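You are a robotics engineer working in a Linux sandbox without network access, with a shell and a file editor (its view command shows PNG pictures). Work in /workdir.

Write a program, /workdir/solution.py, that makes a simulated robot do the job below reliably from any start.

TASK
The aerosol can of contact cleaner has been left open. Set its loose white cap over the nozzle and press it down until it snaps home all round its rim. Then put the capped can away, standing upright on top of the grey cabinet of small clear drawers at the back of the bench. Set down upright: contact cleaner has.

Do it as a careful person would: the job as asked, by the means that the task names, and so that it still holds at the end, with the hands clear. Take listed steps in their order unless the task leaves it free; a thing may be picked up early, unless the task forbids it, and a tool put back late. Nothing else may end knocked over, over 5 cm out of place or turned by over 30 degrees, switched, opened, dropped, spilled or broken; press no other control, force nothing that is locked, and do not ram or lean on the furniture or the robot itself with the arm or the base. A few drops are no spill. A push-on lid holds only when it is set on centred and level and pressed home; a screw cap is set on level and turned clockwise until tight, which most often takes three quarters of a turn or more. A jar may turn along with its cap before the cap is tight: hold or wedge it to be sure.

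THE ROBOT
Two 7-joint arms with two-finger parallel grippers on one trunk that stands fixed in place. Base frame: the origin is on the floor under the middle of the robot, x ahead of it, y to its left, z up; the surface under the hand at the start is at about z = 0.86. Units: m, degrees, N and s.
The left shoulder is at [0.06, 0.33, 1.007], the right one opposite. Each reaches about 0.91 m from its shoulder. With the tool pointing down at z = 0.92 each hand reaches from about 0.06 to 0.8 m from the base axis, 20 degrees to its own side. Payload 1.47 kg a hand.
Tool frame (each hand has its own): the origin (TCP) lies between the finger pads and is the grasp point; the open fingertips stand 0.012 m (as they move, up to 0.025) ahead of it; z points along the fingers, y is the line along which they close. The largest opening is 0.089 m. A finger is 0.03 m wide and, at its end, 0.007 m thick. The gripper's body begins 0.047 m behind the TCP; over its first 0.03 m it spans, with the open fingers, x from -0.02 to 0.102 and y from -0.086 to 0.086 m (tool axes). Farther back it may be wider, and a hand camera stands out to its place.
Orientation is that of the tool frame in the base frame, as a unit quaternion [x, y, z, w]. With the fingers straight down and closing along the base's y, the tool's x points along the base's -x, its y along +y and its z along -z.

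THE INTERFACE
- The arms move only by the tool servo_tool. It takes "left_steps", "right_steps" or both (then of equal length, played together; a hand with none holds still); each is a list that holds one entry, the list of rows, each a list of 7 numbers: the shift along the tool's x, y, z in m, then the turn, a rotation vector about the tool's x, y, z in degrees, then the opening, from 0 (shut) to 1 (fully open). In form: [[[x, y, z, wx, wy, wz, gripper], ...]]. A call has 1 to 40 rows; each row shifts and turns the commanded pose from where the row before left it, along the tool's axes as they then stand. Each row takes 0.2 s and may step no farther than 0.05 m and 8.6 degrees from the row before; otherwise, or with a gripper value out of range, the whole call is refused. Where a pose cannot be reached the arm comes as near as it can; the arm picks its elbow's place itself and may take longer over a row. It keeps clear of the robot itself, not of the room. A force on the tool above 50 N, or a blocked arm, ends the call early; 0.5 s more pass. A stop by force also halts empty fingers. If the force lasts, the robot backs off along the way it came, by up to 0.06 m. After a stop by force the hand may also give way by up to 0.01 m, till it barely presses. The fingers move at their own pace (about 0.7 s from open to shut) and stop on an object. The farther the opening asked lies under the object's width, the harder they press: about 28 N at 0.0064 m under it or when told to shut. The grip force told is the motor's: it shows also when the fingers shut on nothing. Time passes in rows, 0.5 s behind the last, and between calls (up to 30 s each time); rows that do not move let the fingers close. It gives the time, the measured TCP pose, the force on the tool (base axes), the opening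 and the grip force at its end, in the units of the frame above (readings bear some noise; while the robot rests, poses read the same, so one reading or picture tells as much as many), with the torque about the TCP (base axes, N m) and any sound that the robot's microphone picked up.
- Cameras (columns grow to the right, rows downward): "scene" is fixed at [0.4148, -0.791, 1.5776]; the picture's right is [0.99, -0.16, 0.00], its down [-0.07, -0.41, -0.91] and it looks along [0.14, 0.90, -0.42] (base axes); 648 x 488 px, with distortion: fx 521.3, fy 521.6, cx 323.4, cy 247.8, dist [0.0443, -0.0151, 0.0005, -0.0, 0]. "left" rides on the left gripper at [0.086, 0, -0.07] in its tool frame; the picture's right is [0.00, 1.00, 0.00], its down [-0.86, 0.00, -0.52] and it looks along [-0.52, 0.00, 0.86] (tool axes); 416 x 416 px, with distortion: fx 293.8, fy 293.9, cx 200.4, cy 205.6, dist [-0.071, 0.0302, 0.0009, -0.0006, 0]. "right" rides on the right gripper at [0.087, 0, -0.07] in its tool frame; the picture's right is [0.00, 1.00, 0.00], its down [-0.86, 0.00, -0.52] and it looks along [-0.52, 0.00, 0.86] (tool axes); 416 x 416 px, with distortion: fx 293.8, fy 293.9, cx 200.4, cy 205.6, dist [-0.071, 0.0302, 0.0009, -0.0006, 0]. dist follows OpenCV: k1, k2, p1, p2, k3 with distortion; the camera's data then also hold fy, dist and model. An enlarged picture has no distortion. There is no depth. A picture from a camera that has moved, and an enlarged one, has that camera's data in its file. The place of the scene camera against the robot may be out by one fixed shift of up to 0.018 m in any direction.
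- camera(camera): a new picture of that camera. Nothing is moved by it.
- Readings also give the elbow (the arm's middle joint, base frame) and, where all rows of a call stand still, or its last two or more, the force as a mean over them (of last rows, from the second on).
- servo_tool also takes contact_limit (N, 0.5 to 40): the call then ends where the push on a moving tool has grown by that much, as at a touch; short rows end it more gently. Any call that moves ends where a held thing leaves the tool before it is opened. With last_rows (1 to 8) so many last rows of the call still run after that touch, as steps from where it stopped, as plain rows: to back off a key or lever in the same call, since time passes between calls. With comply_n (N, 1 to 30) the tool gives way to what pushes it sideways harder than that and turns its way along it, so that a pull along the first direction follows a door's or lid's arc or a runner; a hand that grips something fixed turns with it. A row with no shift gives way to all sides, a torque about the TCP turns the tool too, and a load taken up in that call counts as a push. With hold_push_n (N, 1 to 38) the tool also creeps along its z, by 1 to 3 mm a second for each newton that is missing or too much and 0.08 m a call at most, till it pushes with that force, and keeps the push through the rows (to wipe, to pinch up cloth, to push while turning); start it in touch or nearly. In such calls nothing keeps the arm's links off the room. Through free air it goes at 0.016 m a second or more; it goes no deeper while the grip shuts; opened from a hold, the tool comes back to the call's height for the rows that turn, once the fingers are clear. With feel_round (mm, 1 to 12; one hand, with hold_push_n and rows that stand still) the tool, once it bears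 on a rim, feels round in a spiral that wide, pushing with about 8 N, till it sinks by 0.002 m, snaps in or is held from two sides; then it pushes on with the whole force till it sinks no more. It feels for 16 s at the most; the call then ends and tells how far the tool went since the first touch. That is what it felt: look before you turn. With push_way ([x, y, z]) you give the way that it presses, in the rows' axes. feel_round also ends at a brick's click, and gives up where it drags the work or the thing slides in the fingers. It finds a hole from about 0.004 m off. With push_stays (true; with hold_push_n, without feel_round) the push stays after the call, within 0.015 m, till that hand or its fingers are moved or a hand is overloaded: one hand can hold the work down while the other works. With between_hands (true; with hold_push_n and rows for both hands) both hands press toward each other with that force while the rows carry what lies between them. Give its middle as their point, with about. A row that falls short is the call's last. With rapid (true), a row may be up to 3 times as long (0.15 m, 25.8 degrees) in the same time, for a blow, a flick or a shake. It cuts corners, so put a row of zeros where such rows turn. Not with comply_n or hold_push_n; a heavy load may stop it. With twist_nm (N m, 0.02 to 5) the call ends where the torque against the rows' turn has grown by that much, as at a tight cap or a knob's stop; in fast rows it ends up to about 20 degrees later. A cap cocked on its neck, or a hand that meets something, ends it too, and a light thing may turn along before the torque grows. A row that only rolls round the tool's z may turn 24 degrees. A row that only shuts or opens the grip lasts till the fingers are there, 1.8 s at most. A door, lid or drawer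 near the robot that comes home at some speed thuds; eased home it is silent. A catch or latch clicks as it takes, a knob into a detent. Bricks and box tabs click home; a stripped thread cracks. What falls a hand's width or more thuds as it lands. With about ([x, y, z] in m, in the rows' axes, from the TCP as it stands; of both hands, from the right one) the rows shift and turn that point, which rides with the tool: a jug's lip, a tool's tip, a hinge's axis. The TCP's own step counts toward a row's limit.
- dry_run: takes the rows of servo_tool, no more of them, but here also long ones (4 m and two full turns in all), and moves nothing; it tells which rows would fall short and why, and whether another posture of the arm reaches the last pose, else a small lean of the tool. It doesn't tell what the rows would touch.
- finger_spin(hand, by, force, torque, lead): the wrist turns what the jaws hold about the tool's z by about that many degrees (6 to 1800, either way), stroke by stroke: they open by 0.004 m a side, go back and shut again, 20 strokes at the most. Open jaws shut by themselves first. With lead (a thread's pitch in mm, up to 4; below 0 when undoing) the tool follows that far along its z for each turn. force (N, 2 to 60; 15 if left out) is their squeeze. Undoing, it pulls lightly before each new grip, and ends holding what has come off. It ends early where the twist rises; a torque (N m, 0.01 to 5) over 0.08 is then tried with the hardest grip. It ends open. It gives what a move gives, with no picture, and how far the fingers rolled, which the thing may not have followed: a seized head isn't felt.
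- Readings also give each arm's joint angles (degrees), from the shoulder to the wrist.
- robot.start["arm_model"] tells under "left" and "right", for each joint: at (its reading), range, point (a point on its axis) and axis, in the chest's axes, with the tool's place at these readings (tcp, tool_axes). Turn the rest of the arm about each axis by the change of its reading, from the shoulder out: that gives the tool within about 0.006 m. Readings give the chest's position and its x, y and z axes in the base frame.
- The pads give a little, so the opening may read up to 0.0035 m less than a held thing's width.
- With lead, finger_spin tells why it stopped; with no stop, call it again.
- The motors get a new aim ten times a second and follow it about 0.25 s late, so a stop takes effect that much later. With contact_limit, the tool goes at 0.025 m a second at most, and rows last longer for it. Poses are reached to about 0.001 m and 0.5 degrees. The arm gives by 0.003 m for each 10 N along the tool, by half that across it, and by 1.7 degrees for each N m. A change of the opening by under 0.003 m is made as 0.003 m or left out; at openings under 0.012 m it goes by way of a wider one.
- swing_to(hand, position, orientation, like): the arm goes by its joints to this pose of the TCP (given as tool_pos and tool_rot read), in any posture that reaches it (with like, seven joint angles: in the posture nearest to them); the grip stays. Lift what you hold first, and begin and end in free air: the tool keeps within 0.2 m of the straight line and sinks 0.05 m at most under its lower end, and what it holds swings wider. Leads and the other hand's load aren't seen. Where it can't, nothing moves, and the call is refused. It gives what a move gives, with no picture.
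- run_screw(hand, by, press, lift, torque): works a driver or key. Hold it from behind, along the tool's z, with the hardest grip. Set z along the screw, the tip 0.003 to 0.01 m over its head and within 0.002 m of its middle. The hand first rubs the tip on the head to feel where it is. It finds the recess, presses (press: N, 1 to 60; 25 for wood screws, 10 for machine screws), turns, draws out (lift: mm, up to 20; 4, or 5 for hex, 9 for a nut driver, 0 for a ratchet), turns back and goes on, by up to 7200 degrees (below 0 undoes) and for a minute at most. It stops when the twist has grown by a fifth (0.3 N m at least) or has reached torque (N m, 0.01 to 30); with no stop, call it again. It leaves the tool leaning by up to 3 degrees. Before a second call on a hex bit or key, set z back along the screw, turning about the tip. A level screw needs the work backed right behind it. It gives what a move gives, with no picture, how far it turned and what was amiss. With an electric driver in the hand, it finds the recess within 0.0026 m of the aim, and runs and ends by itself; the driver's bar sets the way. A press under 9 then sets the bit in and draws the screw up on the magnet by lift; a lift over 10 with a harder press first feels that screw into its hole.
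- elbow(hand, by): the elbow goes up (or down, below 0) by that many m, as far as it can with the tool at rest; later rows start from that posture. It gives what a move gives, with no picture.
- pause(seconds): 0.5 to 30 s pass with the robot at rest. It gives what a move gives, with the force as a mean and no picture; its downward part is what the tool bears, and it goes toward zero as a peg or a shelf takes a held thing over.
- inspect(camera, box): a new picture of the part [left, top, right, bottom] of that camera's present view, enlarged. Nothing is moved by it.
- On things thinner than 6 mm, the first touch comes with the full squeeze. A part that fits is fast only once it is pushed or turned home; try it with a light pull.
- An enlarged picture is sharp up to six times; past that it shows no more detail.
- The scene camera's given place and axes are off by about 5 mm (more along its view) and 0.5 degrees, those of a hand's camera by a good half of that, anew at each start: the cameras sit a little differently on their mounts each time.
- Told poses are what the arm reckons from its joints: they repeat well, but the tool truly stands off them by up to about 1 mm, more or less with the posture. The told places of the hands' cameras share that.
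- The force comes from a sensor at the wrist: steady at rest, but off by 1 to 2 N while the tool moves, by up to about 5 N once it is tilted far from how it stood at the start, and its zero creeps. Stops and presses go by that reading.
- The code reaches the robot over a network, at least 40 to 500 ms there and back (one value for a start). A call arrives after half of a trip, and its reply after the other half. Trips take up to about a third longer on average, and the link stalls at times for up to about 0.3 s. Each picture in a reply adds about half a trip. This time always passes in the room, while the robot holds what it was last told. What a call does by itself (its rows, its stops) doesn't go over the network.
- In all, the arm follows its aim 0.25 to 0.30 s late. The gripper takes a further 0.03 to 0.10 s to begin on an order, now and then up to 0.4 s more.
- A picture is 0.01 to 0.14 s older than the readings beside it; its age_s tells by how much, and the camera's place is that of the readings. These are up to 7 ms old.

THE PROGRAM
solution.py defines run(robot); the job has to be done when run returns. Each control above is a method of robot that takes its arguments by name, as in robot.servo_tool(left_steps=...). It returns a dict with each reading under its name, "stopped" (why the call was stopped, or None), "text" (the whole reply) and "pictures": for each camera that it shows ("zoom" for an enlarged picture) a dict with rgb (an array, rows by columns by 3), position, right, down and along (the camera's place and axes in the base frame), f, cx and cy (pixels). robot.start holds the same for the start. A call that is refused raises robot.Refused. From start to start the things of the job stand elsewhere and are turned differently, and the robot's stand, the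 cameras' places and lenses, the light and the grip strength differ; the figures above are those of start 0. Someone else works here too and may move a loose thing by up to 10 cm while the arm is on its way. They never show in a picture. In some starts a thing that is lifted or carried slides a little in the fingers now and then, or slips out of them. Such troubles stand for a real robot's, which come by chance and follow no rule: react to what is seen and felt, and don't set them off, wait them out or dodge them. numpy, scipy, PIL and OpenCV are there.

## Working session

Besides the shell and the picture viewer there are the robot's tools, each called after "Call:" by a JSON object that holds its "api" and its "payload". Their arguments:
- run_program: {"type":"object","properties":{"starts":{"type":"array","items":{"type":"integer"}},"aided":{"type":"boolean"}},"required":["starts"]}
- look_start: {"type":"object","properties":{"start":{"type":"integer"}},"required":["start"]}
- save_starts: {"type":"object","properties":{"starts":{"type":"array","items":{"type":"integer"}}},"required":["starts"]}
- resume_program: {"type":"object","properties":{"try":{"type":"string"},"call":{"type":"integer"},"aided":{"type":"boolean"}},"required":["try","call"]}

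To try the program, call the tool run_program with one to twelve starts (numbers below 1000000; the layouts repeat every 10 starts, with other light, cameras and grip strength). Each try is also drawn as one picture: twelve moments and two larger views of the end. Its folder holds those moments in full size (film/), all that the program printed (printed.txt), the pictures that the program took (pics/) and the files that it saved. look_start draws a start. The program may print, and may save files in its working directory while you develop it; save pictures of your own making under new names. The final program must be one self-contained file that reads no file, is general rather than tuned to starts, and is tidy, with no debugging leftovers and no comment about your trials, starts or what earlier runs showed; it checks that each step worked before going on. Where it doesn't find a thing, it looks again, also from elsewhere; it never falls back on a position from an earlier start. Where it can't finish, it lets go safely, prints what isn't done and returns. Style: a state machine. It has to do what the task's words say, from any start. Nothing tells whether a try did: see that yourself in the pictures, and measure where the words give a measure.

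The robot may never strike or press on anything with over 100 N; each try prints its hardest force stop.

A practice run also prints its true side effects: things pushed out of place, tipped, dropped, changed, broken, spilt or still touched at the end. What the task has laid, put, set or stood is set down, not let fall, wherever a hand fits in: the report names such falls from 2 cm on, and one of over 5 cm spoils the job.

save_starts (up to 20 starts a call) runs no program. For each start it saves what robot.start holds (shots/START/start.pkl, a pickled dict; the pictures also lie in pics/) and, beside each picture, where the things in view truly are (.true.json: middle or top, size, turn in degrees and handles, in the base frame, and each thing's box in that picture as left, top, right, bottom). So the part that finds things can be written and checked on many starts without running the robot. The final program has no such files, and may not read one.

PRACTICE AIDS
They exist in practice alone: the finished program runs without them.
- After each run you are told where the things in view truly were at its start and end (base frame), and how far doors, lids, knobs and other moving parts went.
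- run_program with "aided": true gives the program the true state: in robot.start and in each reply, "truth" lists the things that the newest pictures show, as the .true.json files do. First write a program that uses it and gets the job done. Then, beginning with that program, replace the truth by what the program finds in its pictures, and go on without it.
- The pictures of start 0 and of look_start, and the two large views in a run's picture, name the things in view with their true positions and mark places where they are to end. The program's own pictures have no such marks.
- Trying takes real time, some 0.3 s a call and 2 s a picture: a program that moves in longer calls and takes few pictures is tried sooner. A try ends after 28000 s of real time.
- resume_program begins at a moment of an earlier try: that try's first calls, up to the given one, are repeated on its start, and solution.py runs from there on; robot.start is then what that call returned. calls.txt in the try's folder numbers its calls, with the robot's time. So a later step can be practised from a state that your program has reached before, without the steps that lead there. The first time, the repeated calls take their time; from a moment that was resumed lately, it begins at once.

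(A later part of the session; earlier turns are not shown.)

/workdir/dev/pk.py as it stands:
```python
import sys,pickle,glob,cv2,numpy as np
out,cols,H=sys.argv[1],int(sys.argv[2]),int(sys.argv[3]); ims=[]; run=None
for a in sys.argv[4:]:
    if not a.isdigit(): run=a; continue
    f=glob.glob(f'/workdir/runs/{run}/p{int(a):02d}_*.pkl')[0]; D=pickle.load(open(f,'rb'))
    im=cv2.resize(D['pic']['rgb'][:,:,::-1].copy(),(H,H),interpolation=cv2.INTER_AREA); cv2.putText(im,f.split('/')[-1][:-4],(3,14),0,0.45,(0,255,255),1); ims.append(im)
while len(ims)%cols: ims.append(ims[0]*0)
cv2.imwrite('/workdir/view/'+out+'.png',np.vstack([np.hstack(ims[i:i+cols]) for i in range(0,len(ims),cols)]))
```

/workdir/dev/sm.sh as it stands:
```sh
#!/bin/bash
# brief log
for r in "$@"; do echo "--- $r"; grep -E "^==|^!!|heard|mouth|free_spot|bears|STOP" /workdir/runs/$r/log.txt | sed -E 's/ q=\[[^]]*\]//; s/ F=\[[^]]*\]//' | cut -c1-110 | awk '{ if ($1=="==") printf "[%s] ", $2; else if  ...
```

Call:
{"api": "run_program", "payload": {"starts": [30,31,38,34,36,39], "aided": true}}

```text
start 30: the program ran to its end; ended at 219 s after 116 calls; force stops 0; side effects: none; picture: runs/014_start30/film.png
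truly, at the start (base frame, m): contact cleaner can middle [0.374, 0.024, 0.941], turned 51.0 degrees; small parts cabinet top top [0.864, 0.055, 1.16], turned -90.0 degrees
truly, at the end (base frame, m): contact cleaner can middle [0.847, -0.068, 1.241], turned -25.0 degrees; small parts cabinet top top [0.864, 0.055, 1.16], turned -90.0 degrees; lid middle [0.847, -0.068, 1.313], turned 62.0 degrees; tape measure middle [0.879, -0.37, 1.301], turned -90.0 degrees; top right small parts cabinet drawer middle [0.859, -0.09, 1.108], slid to 0.0 (shut 0.0, open 0.125); adjustable spanner middle [0.914, -0.183, 1.567], turned -175.0 degrees; top third small parts cabinet drawer middle [0.859, 0.007, 1.108], slid to 0.0 (shut 0.0, open 0.125); second right small parts cabinet drawer middle [0.859, -0.09, 1.035], slid to 0.0 (shut 0.0, open 0.125); second third small parts cabinet drawer middle [0.859, 0.007, 1.035], slid to 0.0 (shut 0.0, open 0.125); insulating tape middle [0.836, 0.166, 1.329], turned -71.0 degrees; test key middle [0.622, -0.278, 0.901], slid to -0.0 (shut 0.0, open 0.002); third right small parts cabinet drawer middle [0.859, -0.09, 0.962], slid to 0.0 (shut 0.0, open 0.125); top second small parts cabinet drawer middle [0.859, 0.104, 1.108], slid to 0.0 (shut 0.0, open 0.125); sponge middle [0.46, 0.48, 0.876]; input valve middle [0.535, -0.43, 0.954], turned -90.0 degrees
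truly, parts that move: joint yoke turns from -40 (shut) to 40 (open) degrees: 2.2 at the start, 2.2 to 14.4 on the way, 14.4 at the end; input selector turns from -55 (shut) to 55 (open) degrees: -55 at the start, -55 to -55 on the way, -55 at the end; test key slides from 0 (shut) to 2 (open) mm: -0 at the start, -0 to -0 on the way, -0 at the end; volume knob turns from -135 (shut) to 135 (open) degrees: -135 at the start, -135 to -135 on the way, -135 at the end; top right small parts cabinet drawer slides from 0 (shut) to 125 (open) mm: 0 at the start, 0 to 0 on the way, 0 at the end; top third small parts cabinet drawer slides from 0 (shut) to 125 (open) mm: 0 at the start, 0 to 0 on the way, 0 at the end; second right small parts cabinet drawer slides from 0 (shut) to 125 (open) mm: 0 at the start, 0 to 0 on the way, 0 at the end; second third small parts cabinet drawer slides from 0 (shut) to 125 (open) mm: 0 at the start, 0 to 0 on the way, 0 at the end
FAULT capover
seat_cap: the held thing slipped out of the fingers
stand_cap_up move_can stand_cap_up

start 31: the program ran to its end; ended at 160 s after 95 calls; force stops 0; side effects: none; picture: runs/014_start31/film.png
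truly, at the start (base frame, m): contact cleaner can middle [0.249, 0.077, 0.941], turned -129.0 degrees; small parts cabinet top top [0.864, 0.105, 1.16], turned -90.0 degrees
truly, at the end (base frame, m): contact cleaner can middle [0.841, -0.015, 1.241], turned 142.0 degrees; small parts cabinet top top [0.864, 0.105, 1.16], turned -90.0 degrees; lid middle [0.841, -0.015, 1.313], turned -34.0 degrees; tape measure middle [0.879, -0.32, 1.301], turned -90.0 degrees; top right small parts cabinet drawer middle [0.859, -0.04, 1.108], slid to 0.0 (shut 0.0, open 0.125); spanner middle [0.91, -0.385, 1.379], turned 168.0 degrees; adjustable spanner middle [0.914, -0.133, 1.567], turned -175.0 degrees; stubby screwdriver middle [0.879, -0.48, 1.284], turned -90.0 degrees; spanner middle [0.91, -0.309, 1.582], turned 168.0 degrees; top third small parts cabinet drawer middle [0.859, 0.057, 1.108], slid to 0.0 (shut 0.0, open 0.125); second right small parts cabinet drawer middle [0.859, -0.04, 1.035], slid to 0.0 (shut 0.0, open 0.125); second third small parts cabinet drawer middle [0.859, 0.057, 1.035], slid to 0.0 (shut 0.0, open 0.125); insulating tape middle [0.836, 0.216, 1.329], turned -71.0 degrees; test key middle [0.622, -0.228, 0.901], slid to -0.0 (shut 0.0, open 0.002); third right small parts cabinet drawer middle [0.859, -0.04, 0.962], slid to 0.0 (shut 0.0, open 0.125); top second small parts cabinet drawer middle [0.859, 0.154, 1.108], slid to 0.0 (shut 0.0, open 0.125)
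truly, parts that move: joint yoke turns from -40 (shut) to 40 (open) degrees: 2.2 at the start, 2.2 to 2.2 on the way, 2.2 at the end; input selector turns from -55 (shut) to 55 (open) degrees: -55 at the start, -55 to -55 on the way, -55 at the end; test key slides from 0 (shut) to 2 (open) mm: -0 at the start, -0 to -0 on the way, -0 at the end; volume knob turns from -135 (shut) to 135 (open) degrees: -135 at the start, -135 to -135 on the way, -135 at the end; top right small parts cabinet drawer slides from 0 (shut) to 125 (open) mm: 0 at the start, 0 to 0 on the way, 0 at the end; top third small parts cabinet drawer slides from 0 (shut) to 125 (open) mm: 0 at the start, 0 to 0 on the way, 0 at the end; second right small parts cabinet drawer slides from 0 (shut) to 125 (open) mm: 0 at the start, 0 to 0 on the way, 0 at the end; second third small parts cabinet drawer slides from 0 (shut) to 125 (open) mm: 0 at the start, 0 to 0 on the way, 0 at the end
FAULT capnear
seat_cap: staged
move_can

start 38: the program ran to its end; ended at 374 s after 173 calls; force stops 0; side effects: screw was pushed out of place; lubricant can/cap was dropped, not set down; picture: runs/014_start38/film.png
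truly, at the start (base frame, m): contact cleaner can middle [0.276, 0.081, 0.941], turned -67.0 degrees; small parts cabinet top top [0.864, 0.105, 1.16], turned -90.0 degrees; input valve middle [0.535, -0.38, 0.954], turned -90.0 degrees; driver valve middle [0.535, -0.435, 0.96], turned -90.0 degrees; output valve middle [0.535, -0.49, 0.969], turned -90.0 degrees; input selector middle [0.475, -0.37, 0.891], turned to -55.0 degrees (shut -55.0, open 55.0); volume knob middle [0.475, -0.435, 0.891], turned to -135.0 degrees (shut -135.0, open 135.0); flat screwdriver middle [0.425, -0.48, 0.875], turned -87.0 degrees; felt oil applicator middle [0.23, -0.51, 0.886], turned -90.0 degrees; screw dish middle [0.485, -0.17, 0.881], turned -90.0 degrees; tin of oiled felt middle [0.33, -0.555, 0.866], turned -90.0 degrees; lid middle [0.29, -0.07, 0.883], turned -90.0 degrees; valve amplifier middle [0.579, -0.48, 0.924], turned -90.0 degrees; red terminal thumb nut middle [0.52, -0.605, 0.935], turned -90.0 degrees; dummy load middle [0.542, -0.59, 0.928], turned -90.0 degrees
truly, at the end (base frame, m): contact cleaner can middle [0.276, 0.081, 0.941], turned -67.0 degrees; small parts cabinet top top [0.864, 0.105, 1.16], turned -90.0 degrees; lid middle [0.677, 0.21, 0.884], turned -10.0 degrees; new M4 x 12 screw middle [0.814, 0.232, 0.948], turned 56.0 degrees; sealed polythene bag middle [0.606, 0.185, 0.87]; new M5 x 18 screw middle [0.814, 0.234, 1.022], turned -72.0 degrees; clutch disc middle [0.601, 0.178, 0.862], turned -91.0 degrees; new M5 x 18 screw middle [0.814, 0.269, 1.022], turned -36.0 degrees; new M4 x 12 screw middle [0.817, 0.268, 0.948], turned -22.0 degrees; new M4 nut middle [0.816, 0.172, 1.092], turned -75.0 degrees; new M4 x 10 screw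 middle [0.816, 0.17, 0.875], turned -162.0 degrees; third second small parts cabinet drawer middle [0.859, 0.154, 0.962], slid to 0.0 (shut 0.0, open 0.125); new M4 x 10 screw middle [0.815, 0.138, 0.875], turned -162.0 degrees; second second small parts cabinet drawer middle [0.859, 0.154, 1.035], slid to 0.0 (shut 0.0, open 0.125); third left small parts cabinet drawer middle [0.859, 0.251, 0.962], slid to 0.0 (shut 0.0, open 0.125); new M3 x 14 screw middle [0.816, 0.268, 1.093], turned 87.0 degrees
truly, parts that move: input selector turns from -55 (shut) to 55 (open) degrees: -55 at the start, -55 to -55 on the way, -55 at the end; volume knob turns from -135 (shut) to 135 (open) degrees: -135 at the start, -135 to -135 on the way, -135 at the end; joint yoke turns from -40 (shut) to 40 (open) degrees: 2.2 at the start, 2.2 to 2.2 on the way, 2.2 at the end; test key slides from 0 (shut) to 2 (open) mm: -0 at the start, -0 to -0 on the way, -0 at the end; vice jaw slides from 0 (shut) to 80 (open) mm: 0 at the start, 0 to 0 on the way, 0 at the end; top left small parts cabinet drawer slides from 0 (shut) to 125 (open) mm: 0 at the start, 0 to 0 on the way, 0 at the end; top second small parts cabinet drawer slides from 0 (shut) to 125 (open) mm: 0 at the start, 0 to 0 on the way, 0 at the end; second left small parts cabinet drawer slides from 0 (shut) to 125 (open) mm: 0 at the start, 0 to 0 on the way, 0 at the end
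FAULT capover
seat_cap: the held thing slipped out of the fingers
lay_cap_down lay_cap_down: swing_to was refused: it found no way there; nothing moved
move_cap lay_cap_down lay_cap_down: the arm fell short of a pose
move_cap lay_cap_down lay_cap_down: the arm fell short of a pose
move_cap lay_cap_down lay_cap_down: the arm fell short of a pose
move_cap lay_cap_down lay_cap_down: the arm fell short of a pose
move_cap lay_cap_down lay_cap_down: the arm fell short of a pose
Not done: the cap is not pressed home on the can.
Not done: the can does not stand on the cabinet.

start 34: the program ran to its end; ended at 240 s after 114 calls; force stops 0; side effects: none; picture: runs/014_start34/film.png
truly, at the start (base frame, m): contact cleaner can middle [0.192, -0.016, 0.941], turned 11.0 degrees; small parts cabinet top top [0.864, 0.005, 1.16], turned -90.0 degrees; sponge middle [0.46, 0.43, 0.876]; drive pulley middle [0.45, 0.235, 0.867], turned -90.0 degrees; brass gear middle [0.48, 0.29, 0.866], turned -90.0 degrees; nylon pinion middle [0.51, 0.225, 0.866], turned -90.0 degrees; stripped tape transport middle [0.465, 0.15, 0.868], turned -87.0 degrees; bath lid middle [0.518, 0.66, 0.992], turned to -0.0 degrees (shut 0.0, open 100.0)
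truly, at the end (base frame, m): contact cleaner can middle [0.192, -0.016, 0.941], turned 11.0 degrees; small parts cabinet top top [0.864, 0.005, 1.16], turned -90.0 degrees; sponge middle [0.46, 0.43, 0.876]; bath lid middle [0.518, 0.66, 0.992], turned to -0.0 degrees (shut 0.0, open 100.0); bath start key middle [0.448, 0.615, 0.901], slid to -0.0 (shut 0.0, open 0.002); brass gear middle [0.48, 0.29, 0.866], turned -90.0 degrees; input selector middle [0.475, -0.47, 0.891], turned to -55.0 degrees (shut -55.0, open 55.0); wire basket middle [0.285, 0.69, 0.897], turned -90.0 degrees; drive pulley middle [0.45, 0.235, 0.867], turned -90.0 degrees; drip tray middle [0.285, 0.69, 0.868], turned -90.0 degrees
truly, parts that move: bath lid turns from 0 (shut) to 100 (open) degrees: -0 at the start, -0 to -0 on the way, -0 at the end; joint yoke turns from -40 (shut) to 40 (open) degrees: 2.2 at the start, 2.2 to 2.2 on the way, 2.2 at the end; input selector turns from -55 (shut) to 55 (open) degrees: -55 at the start, -55 to -55 on the way, -55 at the end; test key slides from 0 (shut) to 2 (open) mm: -0 at the start, -0 to -0 on the way, -0 at the end; volume knob turns from -135 (shut) to 135 (open) degrees: -135 at the start, -135 to -135 on the way, -135 at the end; bath start key slides from 0 (shut) to 2 (open) mm: -0 at the start, -0 to -0 on the way, -0 at the end; top third small parts cabinet drawer slides from 0 (shut) to 125 (open) mm: 0 at the start, 0 to 0 on the way, 0 at the end
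FAULT capnear
seat_cap: staged
survey: the cap is nowhere to be seen
survey: the cap is nowhere to be seen
survey: the cap is nowhere to be seen
survey: the cap is nowhere to be seen
survey: the cap is nowhere to be seen
Not done: the cap is not pressed home on the can.
Not done: the can does not stand on the cabinet.

start 36: the program ran to its end; ended at 220 s after 113 calls; force stops 0; side effects: none; picture: runs/014_start36/film.png
truly, at the start (base frame, m): contact cleaner can middle [0.238, -0.008, 0.941], turned 32.0 degrees; small parts cabinet top top [0.864, 0.005, 1.16], turned -90.0 degrees; sponge middle [0.46, 0.43, 0.876]; drive pulley middle [0.45, 0.235, 0.867], turned -90.0 degrees; brass gear middle [0.48, 0.29, 0.866], turned -90.0 degrees; nylon pinion middle [0.51, 0.225, 0.866], turned -90.0 degrees; stripped tape transport middle [0.465, 0.15, 0.868], turned -87.0 degrees; bath lid middle [0.518, 0.66, 0.992], turned to -0.0 degrees (shut 0.0, open 100.0)
truly, at the end (base frame, m): contact cleaner can middle [0.238, -0.008, 0.941], turned 32.0 degrees; small parts cabinet top top [0.864, 0.005, 1.16], turned -90.0 degrees; sponge middle [0.46, 0.43, 0.876]; bath lid middle [0.518, 0.66, 0.992], turned to -0.0 degrees (shut 0.0, open 100.0); bath start key middle [0.448, 0.615, 0.901], slid to -0.0 (shut 0.0, open 0.002); brass gear middle [0.48, 0.29, 0.866], turned -90.0 degrees; input selector middle [0.475, -0.47, 0.891], turned to -55.0 degrees (shut -55.0, open 55.0); wire basket middle [0.285, 0.69, 0.897], turned -90.0 degrees; drive pulley middle [0.45, 0.235, 0.867], turned -90.0 degrees; drip tray middle [0.285, 0.69, 0.868], turned -90.0 degrees
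truly, parts that move: bath lid turns from 0 (shut) to 100 (open) degrees: -0 at the start, -0 to -0 on the way, -0 at the end; joint yoke turns from -40 (shut) to 40 (open) degrees: 2.2 at the start, 2.2 to 2.2 on the way, 2.2 at the end; input selector turns from -55 (shut) to 55 (open) degrees: -55 at the start, -55 to -55 on the way, -55 at the end; top third small parts cabinet drawer slides from 0 (shut) to 125 (open) mm: 0 at the start, 0 to 0 on the way, 0 at the end; volume knob turns from -135 (shut) to 135 (open) degrees: -135 at the start, -135 to -135 on the way, -135 at the end; test key slides from 0 (shut) to 2 (open) mm: -0 at the start, -0 to -0 on the way, -0 at the end; bath start key slides from 0 (shut) to 2 (open) mm: -0 at the start, -0 to -0 on the way, -0 at the end; top right small parts cabinet drawer slides from 0 (shut) to 125 (open) mm: 0 at the start, 0 to 0 on the way, 0 at the end
FAULT capover
seat_cap: the held thing slipped out of the fingers
survey: the cap is nowhere to be seen
survey: the cap is nowhere to be seen
survey: the cap is nowhere to be seen
survey: the cap is nowhere to be seen
survey: the cap is nowhere to be seen
Not done: the cap is not pressed home on the can.
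Not done: the can does not stand on the cabinet.

start 39: the program ran to its end; ended at 235 s after 117 calls; force stops 0; side effects: none; picture: runs/014_start39/film.png
truly, at the start (base frame, m): contact cleaner can middle [0.353, 0.06, 0.941], turned 89.0 degrees; small parts cabinet top top [0.864, 0.055, 1.16], turned -90.0 degrees
truly, at the end (base frame, m): contact cleaner can middle [0.353, 0.06, 0.941], turned 89.0 degrees; small parts cabinet top top [0.864, 0.055, 1.16], turned -90.0 degrees; lid middle [0.359, 0.08, 1.012], turned -87.0 degrees; thin panel nut middle [0.474, 0.094, 0.861], turned -70.0 degrees; catch block middle [0.483, 0.098, 0.864], turned -74.0 degrees; push rivet middle [0.474, 0.006, 0.863], turned -37.0 degrees; 3 x 6 mm flange screw middle [0.502, 0.064, 0.863], turned 71.0 degrees; 3.5 x 4 mm flange screw middle [0.498, 0.047, 0.864], turned -90.0 degrees; 4.5 x 6 mm washer screw middle [0.497, 0.033, 0.866], turned -127.0 degrees; channel bracket middle [0.509, 0.119, 0.864], turned -81.0 degrees; 5 x 6 mm washer screw middle [0.503, 0.042, 0.865], turned -167.0 degrees; catch block middle [0.514, 0.083, 0.864], turned 70.0 degrees; stripped tape transport middle [0.465, 0.2, 0.868], turned -87.0 degrees; universal joint middle [0.506, 0.009, 0.867], turned 86.0 degrees; thin panel nut middle [0.489, 0.002, 0.861], turned -72.0 degrees; 3 x 10 mm flange screw middle [0.485, -0.023, 0.863], turned 41.0 degrees
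truly, parts that move: joint yoke turns from -40 (shut) to 40 (open) degrees: 2.2 at the start, 2.2 to 2.2 on the way, 2.2 at the end; input selector turns from -55 (shut) to 55 (open) degrees: -55 at the start, -55 to -55 on the way, -55 at the end; test key slides from 0 (shut) to 2 (open) mm: -0 at the start, -0 to -0 on the way, -0 at the end; volume knob turns from -135 (shut) to 135 (open) degrees: -135 at the start, -135 to -135 on the way, -135 at the end
FAULT cap
seat_cap: the held thing slipped out of the fingers
press_cap: it is not where it was seen
press_cap: it is not where it was seen
press_cap: it is not where it was seen
press_cap: it is not where it was seen
press_cap: it is not where it was seen
Not done: the cap is not pressed home on the can.
Not done: the can does not stand on the cabinet.
```

```bash
cd /workdir; dev/sm.sh 014_start30 014_start31; for s in 34 36 39; do echo $s; grep -m1 -A12 -E "^!! seat" runs/014_start$s/log.txt | cut -c1-130; done;  grep -m1 -A60 -E "^!! seat" runs/014_start38/log.txt | sed -E 's/ F=.* q=/ /' | cut -c1-130 | grep -v "see open\|see capped"
```

```text
--- 014_start30

!! FAULT capover
[survey] [take_cap] { mouth 0.04} { mouth 0.04} [seat_cap] 
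!! seat_cap: the held thing slipped out of the fingers
[stand_back] [survey] [stand_cap_up] { mouth 0.08} [move_can] { free_spot [ 0.25 -0.13 0.955]} [put_back] { 74s servo r [ 0.2508 -0.1308 0.9558] w=0.0656 g=27.9 STOP} [stand_back] [survey] [stand_cap_up] { mouth 0.04} { free_spot [0.34 0.11 0.894]} [put_back] { 111s servo r [0.3398 0.1099 0.8958] w=0.0612 g=9.4 STOP} [stand_back] [survey] [take_cap] { mouth 0.01} { mouth 0.06} [seat_cap] { 149s servo r [ 0.2514 -0.1313 1.0187] w=0.0656 g=20.6 STOP} [press_cap] { 165s servo r [ 0.2517 -0.1313 1.0609] w=0.0 g=22.0 STOP} { 168s servo r [ 0.252 -0.1306 1.0596] w=0.0 g=21.8 heard: snap} [find_cabinet] [survey] [take_can] [carry_can] { 212s servo r [ 0.8467 -0.0679 1.256 ] w=0.0648 g=27.9 STOP} [check_result] 
--- 014_start31

!! FAULT capnear
[survey] [take_cap] { mouth 0.05} { mouth 0.04} 
!! seat_cap: staged
[stand_back] [survey] [take_cap] { mouth 0.03} { mouth 0.0} [move_can] { free_spot [ 0.34 -0.22 0.955]} [put_back] { 73s servo r [ 0.3386 -0.2196 0.9556] w=0.0655 g=28.1 STOP} [stand_back] [survey] [take_cap] { mouth 0.03} { mouth 0.0} [seat_cap] { 103s servo r [ 0.3389 -0.221 1.0193] w=0.0652 g=15.7 STOP} [press_cap] { 118s servo r [ 0.339 -0.2208 1.0617] w=0.0 g=21.4 STOP} { 121s servo r [ 0.3395 -0.2199 1.0602] w=0.0 g=21.9 heard: snap} [find_cabinet] [survey] [take_can] [carry_can] { 154s servo r [ 0.842 -0.0138 1.2573] w=0.0648 g=27.7 STOP} [check_result] 
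34
!! seat_cap: staged
== stand_back r
 36s servo r [ 0.1321 -0.1516  1.0904] F=[-0.3, 0.0, 0.1] w=0.0885 g=0.1 q=[  94  -80   -7  151  -16   88 -157] 
 38s servo r [ 0.1322 -0.1518  1.1405] F=[0.4, 0.0, 0.3] w=0.0885 g=0.0 q=[  94  -74   -6  141  -15   92 -158] 
== survey r
 40s swing r [ 0.2907 -0.0799  1.3105] F=[0.3, 0.2, 0.0] w=0.0885 g=0.0 q=[  33    2   10   52    6  133 -142] 
 pic6 ('lid', [0.162, -0.083, 0.898], 36) ('con', [0.192, -0.016, 0.941], 0)
 pic7 ('lid', [0.162, -0.083, 0.898], 36) ('con', [0.192, -0.016, 0.941], 0)
  see open 2 [ 0.1923 -0.0157  0.86  ] [0. 0. 1.] [0.59, 0.36, 0.31, 0.28] 0.9s
  see capped 2 [ 0.1911 -0.0135  0.86  ] [0. 0. 1.] [0.43, 0.41, 0.39, 0.33] 0.6s
  see cap 2 [ 0.6222 -0.2669  0.86  ] [0. 0. 1.] [0.35, 0.35, 0.34, 0.29] 0.4s
  see cap 2 [ 0.4762 -0.266   0.8936] [-0.59 -0.81  0.  ] [0.37, 0.37, 0.34, 0.33, 0.32, 0.31] 1.6s
 46s swing r [ 0.4492 -0.08    1.2204] F=[0.3, 0.5, -0.1] w=0.0885 g=0.0 q=[  27   11    6   59    2  114 -147] 
36
!! seat_cap: the held thing slipped out of the fingers
== stand_back r
 32s servo r [ 0.2721 -0.0209  1.0855] F=[-0.1, -0.1, 0.3] w=0.0884 g=0.0 q=[  40  -21   12  118    4   83 -114] 
 33s servo r [ 0.2731 -0.0212  1.1388] F=[0.1, 0.1, 0.0] w=0.0884 g=0.0 q=[  40  -19   12  107    4   91 -113] 
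== survey r
 35s swing r [ 0.2906 -0.0798  1.3099] F=[0.3, 0.3, 0.0] w=0.0884 g=0.0 q=[  35    2    9   52    6  132 -143] 
 pic6 ('lid', [0.227, -0.043, 1.08], 0) ('con', [0.238, -0.008, 0.941], 0)
 pic7 ('lid', [0.227, -0.043, 1.08], 0) ('con', [0.238, -0.008, 0.941], 0)
  see open 2 [ 0.2366 -0.0101  0.86  ] [0. 0. 1.] [0.63, 0.41, 0.36, 0.31] 1.0s
  see capped 2 [ 0.2366 -0.0097  0.86  ] [0. 0. 1.] [0.44, 0.38, 0.31, 0.28] 0.7s
  see cap 2 [ 0.495  -0.2374  0.86  ] [0. 0. 1.] [0.35, 0.34, 0.34, 0.29] 0.3s
  see cap 2 [ 0.4556 -0.2519  0.8932] [-0.56 -0.83  0.  ] [0.38, 0.35, 0.34, 0.34, 0.3, 0.28] 0.9s
 39s swing r [ 0.4508 -0.0807  1.2194] F=[0.0, -0.4, 0.5] w=0.0884 g=0.0 q=[  28   12    4   59    2  114 -148] 
39
!! seat_cap: the held thing slipped out of the fingers
== stand_back r
 36s servo r [0.392  0.0559 1.0857] F=[0.1, 0.0, 0.1] w=0.0888 g=0.0 q=[  45    6    5   90    0   84 -123] 
 38s servo r [0.3916 0.0566 1.1403] F=[-0.1, -0.2, 0.4] w=0.0888 g=0.1 q=[  45    9    5   78   -1   93 -123] 
== survey r
 40s swing r [ 0.2902 -0.0805  1.3106] F=[-0.3, 0.3, -0.2] w=0.0888 g=0.1 q=[  39    2    4   52    6  132 -143] 
 pic6 ('lid', [0.359, 0.08, 1.012], 29) ('con', [0.353, 0.06, 0.941], 0)
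 pic7 ('lid', [0.359, 0.08, 1.012], 29) ('con', [0.353, 0.06, 0.941], 0)
  see open 2 [ 0.4459 -0.2373  0.86  ] [0. 0. 1.] [0.3, 0.28, 0.28, 0.27] 1.1s
  see capped 2 [0.3534 0.0621 0.86  ] [0. 0. 1.] [0.45, 0.33, 0.28, 0.26] 0.6s
 43s swing r [ 0.45   -0.0797  1.2204] F=[0.1, 0.3, 0.3] w=0.0888 g=0.0 q=[  26   12    7   58    1  114 -147] 
 pic8 ('lid', [0.359, 0.08, 1.012], 29) ('con', [0.353, 0.06, 0.941], 0)
 pic9 ('lid', [0.359, 0.08, 1.012], 29) ('con', [0.353, 0.06, 0.941], 0)
!! seat_cap: the held thing slipped out of the fingers
== stand_back r
 36s servo r [0.316  0.08   1.0857] [  53    1    5   96    0   83 -120] 
 37s servo r [0.3172 0.08   1.1389] [  52    3    6   85    0   92 -120] 
== survey r
 39s swing r [ 0.2905 -0.0801  1.31  ] [  43    1    0   53    6  132 -143] 
 pic6 ('lid', [0.451, 0.08, 0.887], 171) ('con', [0.276, 0.081, 0.941], 0)
 pic7 ('lid', [0.451, 0.08, 0.887], 171) ('con', [0.276, 0.081, 0.941], 0)
  see cap 2 [0.4548 0.0782 0.86  ] [0. 0. 1.] [0.56, 0.45, 0.43, 0.38] 0.5s
  see cap 2 [ 0.4485 -0.1895  0.8927] [ 0.76 -0.65  0.  ] [0.36, 0.35, 0.35, 0.35, 0.34, 0.34] 1.2s
 44s swing r [ 0.4489 -0.0794  1.2206] [  26   11    7   59    2  114 -147] 
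 pic8 ('lid', [0.451, 0.08, 0.887], 171) ('con', [0.276, 0.081, 0.941], 0)
 pic9 ('lid', [0.451, 0.08, 0.887], 171) ('con', [0.276, 0.081, 0.941], 0)
  see cap 2 [0.4498 0.0838 0.86  ] [0. 0. 1.] [0.58, 0.53, 0.51, 0.35] 0.4s
  see cap 2 [ 0.4586 -0.1882  0.8932] [ 0.68 -0.74  0.  ] [0.35, 0.3, 0.3, 0.29, 0.29, 0.28] 0.8s
 48s swing r [ 0.3504 -0.3486  1.2501] [  13  -17  -14   84    0  122 -160] 
 pic10 ('lid', [0.451, 0.08, 0.887], 171) ('con', [0.276, 0.081, 0.941], 0)
 pic11 ('lid', [0.451, 0.08, 0.887], 171) ('con', [0.276, 0.081, 0.941], 0)
  see cap 2 [0.4586 0.0703 0.86  ] [0. 0. 1.] [0.53, 0.42, 0.37, 0.33] 0.7s
  see cap 2 [ 0.2288 -0.7169  0.8931] [ 1.   -0.05  0.  ] [0.41, 0.41, 0.4, 0.36, 0.34, 0.34] 1.5s
 57s swing r [ 0.2199 -0.4     1.2402] [-30 -43  -7 106  12 120  83] 
 62s swing l [0.3997 0.1397 1.2404] [  32   -8   -3   79    0  109 -136] 
 pic12 ('lid', [0.451, 0.08, 0.887], 171) ('con', [0.276, 0.081, 0.941], 0)
 pic13 ('lid', [0.451, 0.08, 0.887], 171) ('con', [0.276, 0.081, 0.941], 0)
  see cap 2 [0.4572 0.0877 0.86  ] [0. 0. 1.] [0.61, 0.47, 0.46, 0.34] 0.7s
  see cap 2 [0.4456 0.0651 0.8922] [0.38 0.92 0.  ] [0.48, 0.45, 0.43, 0.43, 0.42, 0.41] 0.9s
== take_cap l
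 69s swing l [0.22   0.4001 1.2398] [-30 -43  -6 106  12 120  83] 
 72s swing r [0.4576 0.0874 1.1401] [ 46  27   1  52  -1 101 -20] 
 pic14 ('lid', [0.451, 0.08, 0.887], 171) ('con', [0.276, 0.081, 0.941], 0)
  see cap 1 [0.4451 0.0781 0.86  ] [0. 0. 1.] [0.57, 0.39, 0.35] 0.2s
 76s swing r [0.4452 0.0783 1.1398] [  43   22    6   60   -2   98 -128] 
 pic15 ('lid', [0.451, 0.08, 0.887], 171) ('con', [0.276, 0.081, 0.941], 0)
  see cap 1 [0.4498 0.0791 0.86  ] [0. 0. 1.] [0.65, 0.52, 0.37] 0.1s
 80s swing r [0.4497 0.0789 1.1402] [ 47  23  -1  58   0  99 -20] 
 pic16 ('lid', [0.451, 0.08, 0.887], 171) ('con', [0.276, 0.081, 0.941], 0)
  see cap 1 [0.4455 0.0788 0.86  ] [0. 0. 1.] [0.61, 0.43, 0.33] 0.1s
 83s swing r [0.4454 0.0794 1.1402] [  44   22    3   60   -1   98 -129] 
 pic17 ('lid', [0.451, 0.08, 0.887], 171) ('con', [0.276, 0.081, 0.941], 0)
  see cap 1 [0.4496 0.0787 0.86  ] [0. 0. 1.] [0.65, 0.34, 0.34] 0.1s
  over [0.447  0.0791 0.86  ] 0.57
  mouth 0.3
  mouth 0.38
== lay_cap_down r
 86s swing r [0.447  0.0789 1.1398] [ 46  22   1  59   0  99 -55] 
  free_spot [ 0.28  -0.19   0.894]
 88s servo r [0.4474 0.0792 0.9634] [ 51  27   1  81 -12  82 -47] 
 92s servo r [0.4469 0.0792 0.888 ] [ 50  30   2  89 -13  72 -45] 
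 93s servo r [0.4467 0.0792 0.8888] [ 50  29   2  89 -13  72 -45] 
 96s servo r [0.4459 0.078  1.1393] [ 59  46 -28  22   7 122 -61] 
!! lay_cap_down: swing_to was refused: it found no way there; nothing moved
== put_back r
 97s servo r [0.448  0.0809 1.1004] [ 51  61 -21  -3   6 131 -58] 
 98s servo r [0.4487 0.0821 1.096 ] [ 51  62 -21  -4   6 131 -58] 
 100s servo r [0.4498 0.0827 1.0925] [ 51  62 -20  -4   6 131 -58] 
== stand_back r
 101s servo r [0.4498 0.0828 1.0924] [ 51  62 -20  -3   6 131 -58]  heard: thud
 102s servo r [0.449  0.082  1.1243] [ 59  44 -23  26   3 120 -60] 
== survey r
```

```bash
cd /workdir/dev; python pk.py a 4 380 014_start39 6 7 8 014_start38 6 7 014_start34 6 7 014_start36 6
```

```text
(no output)
```

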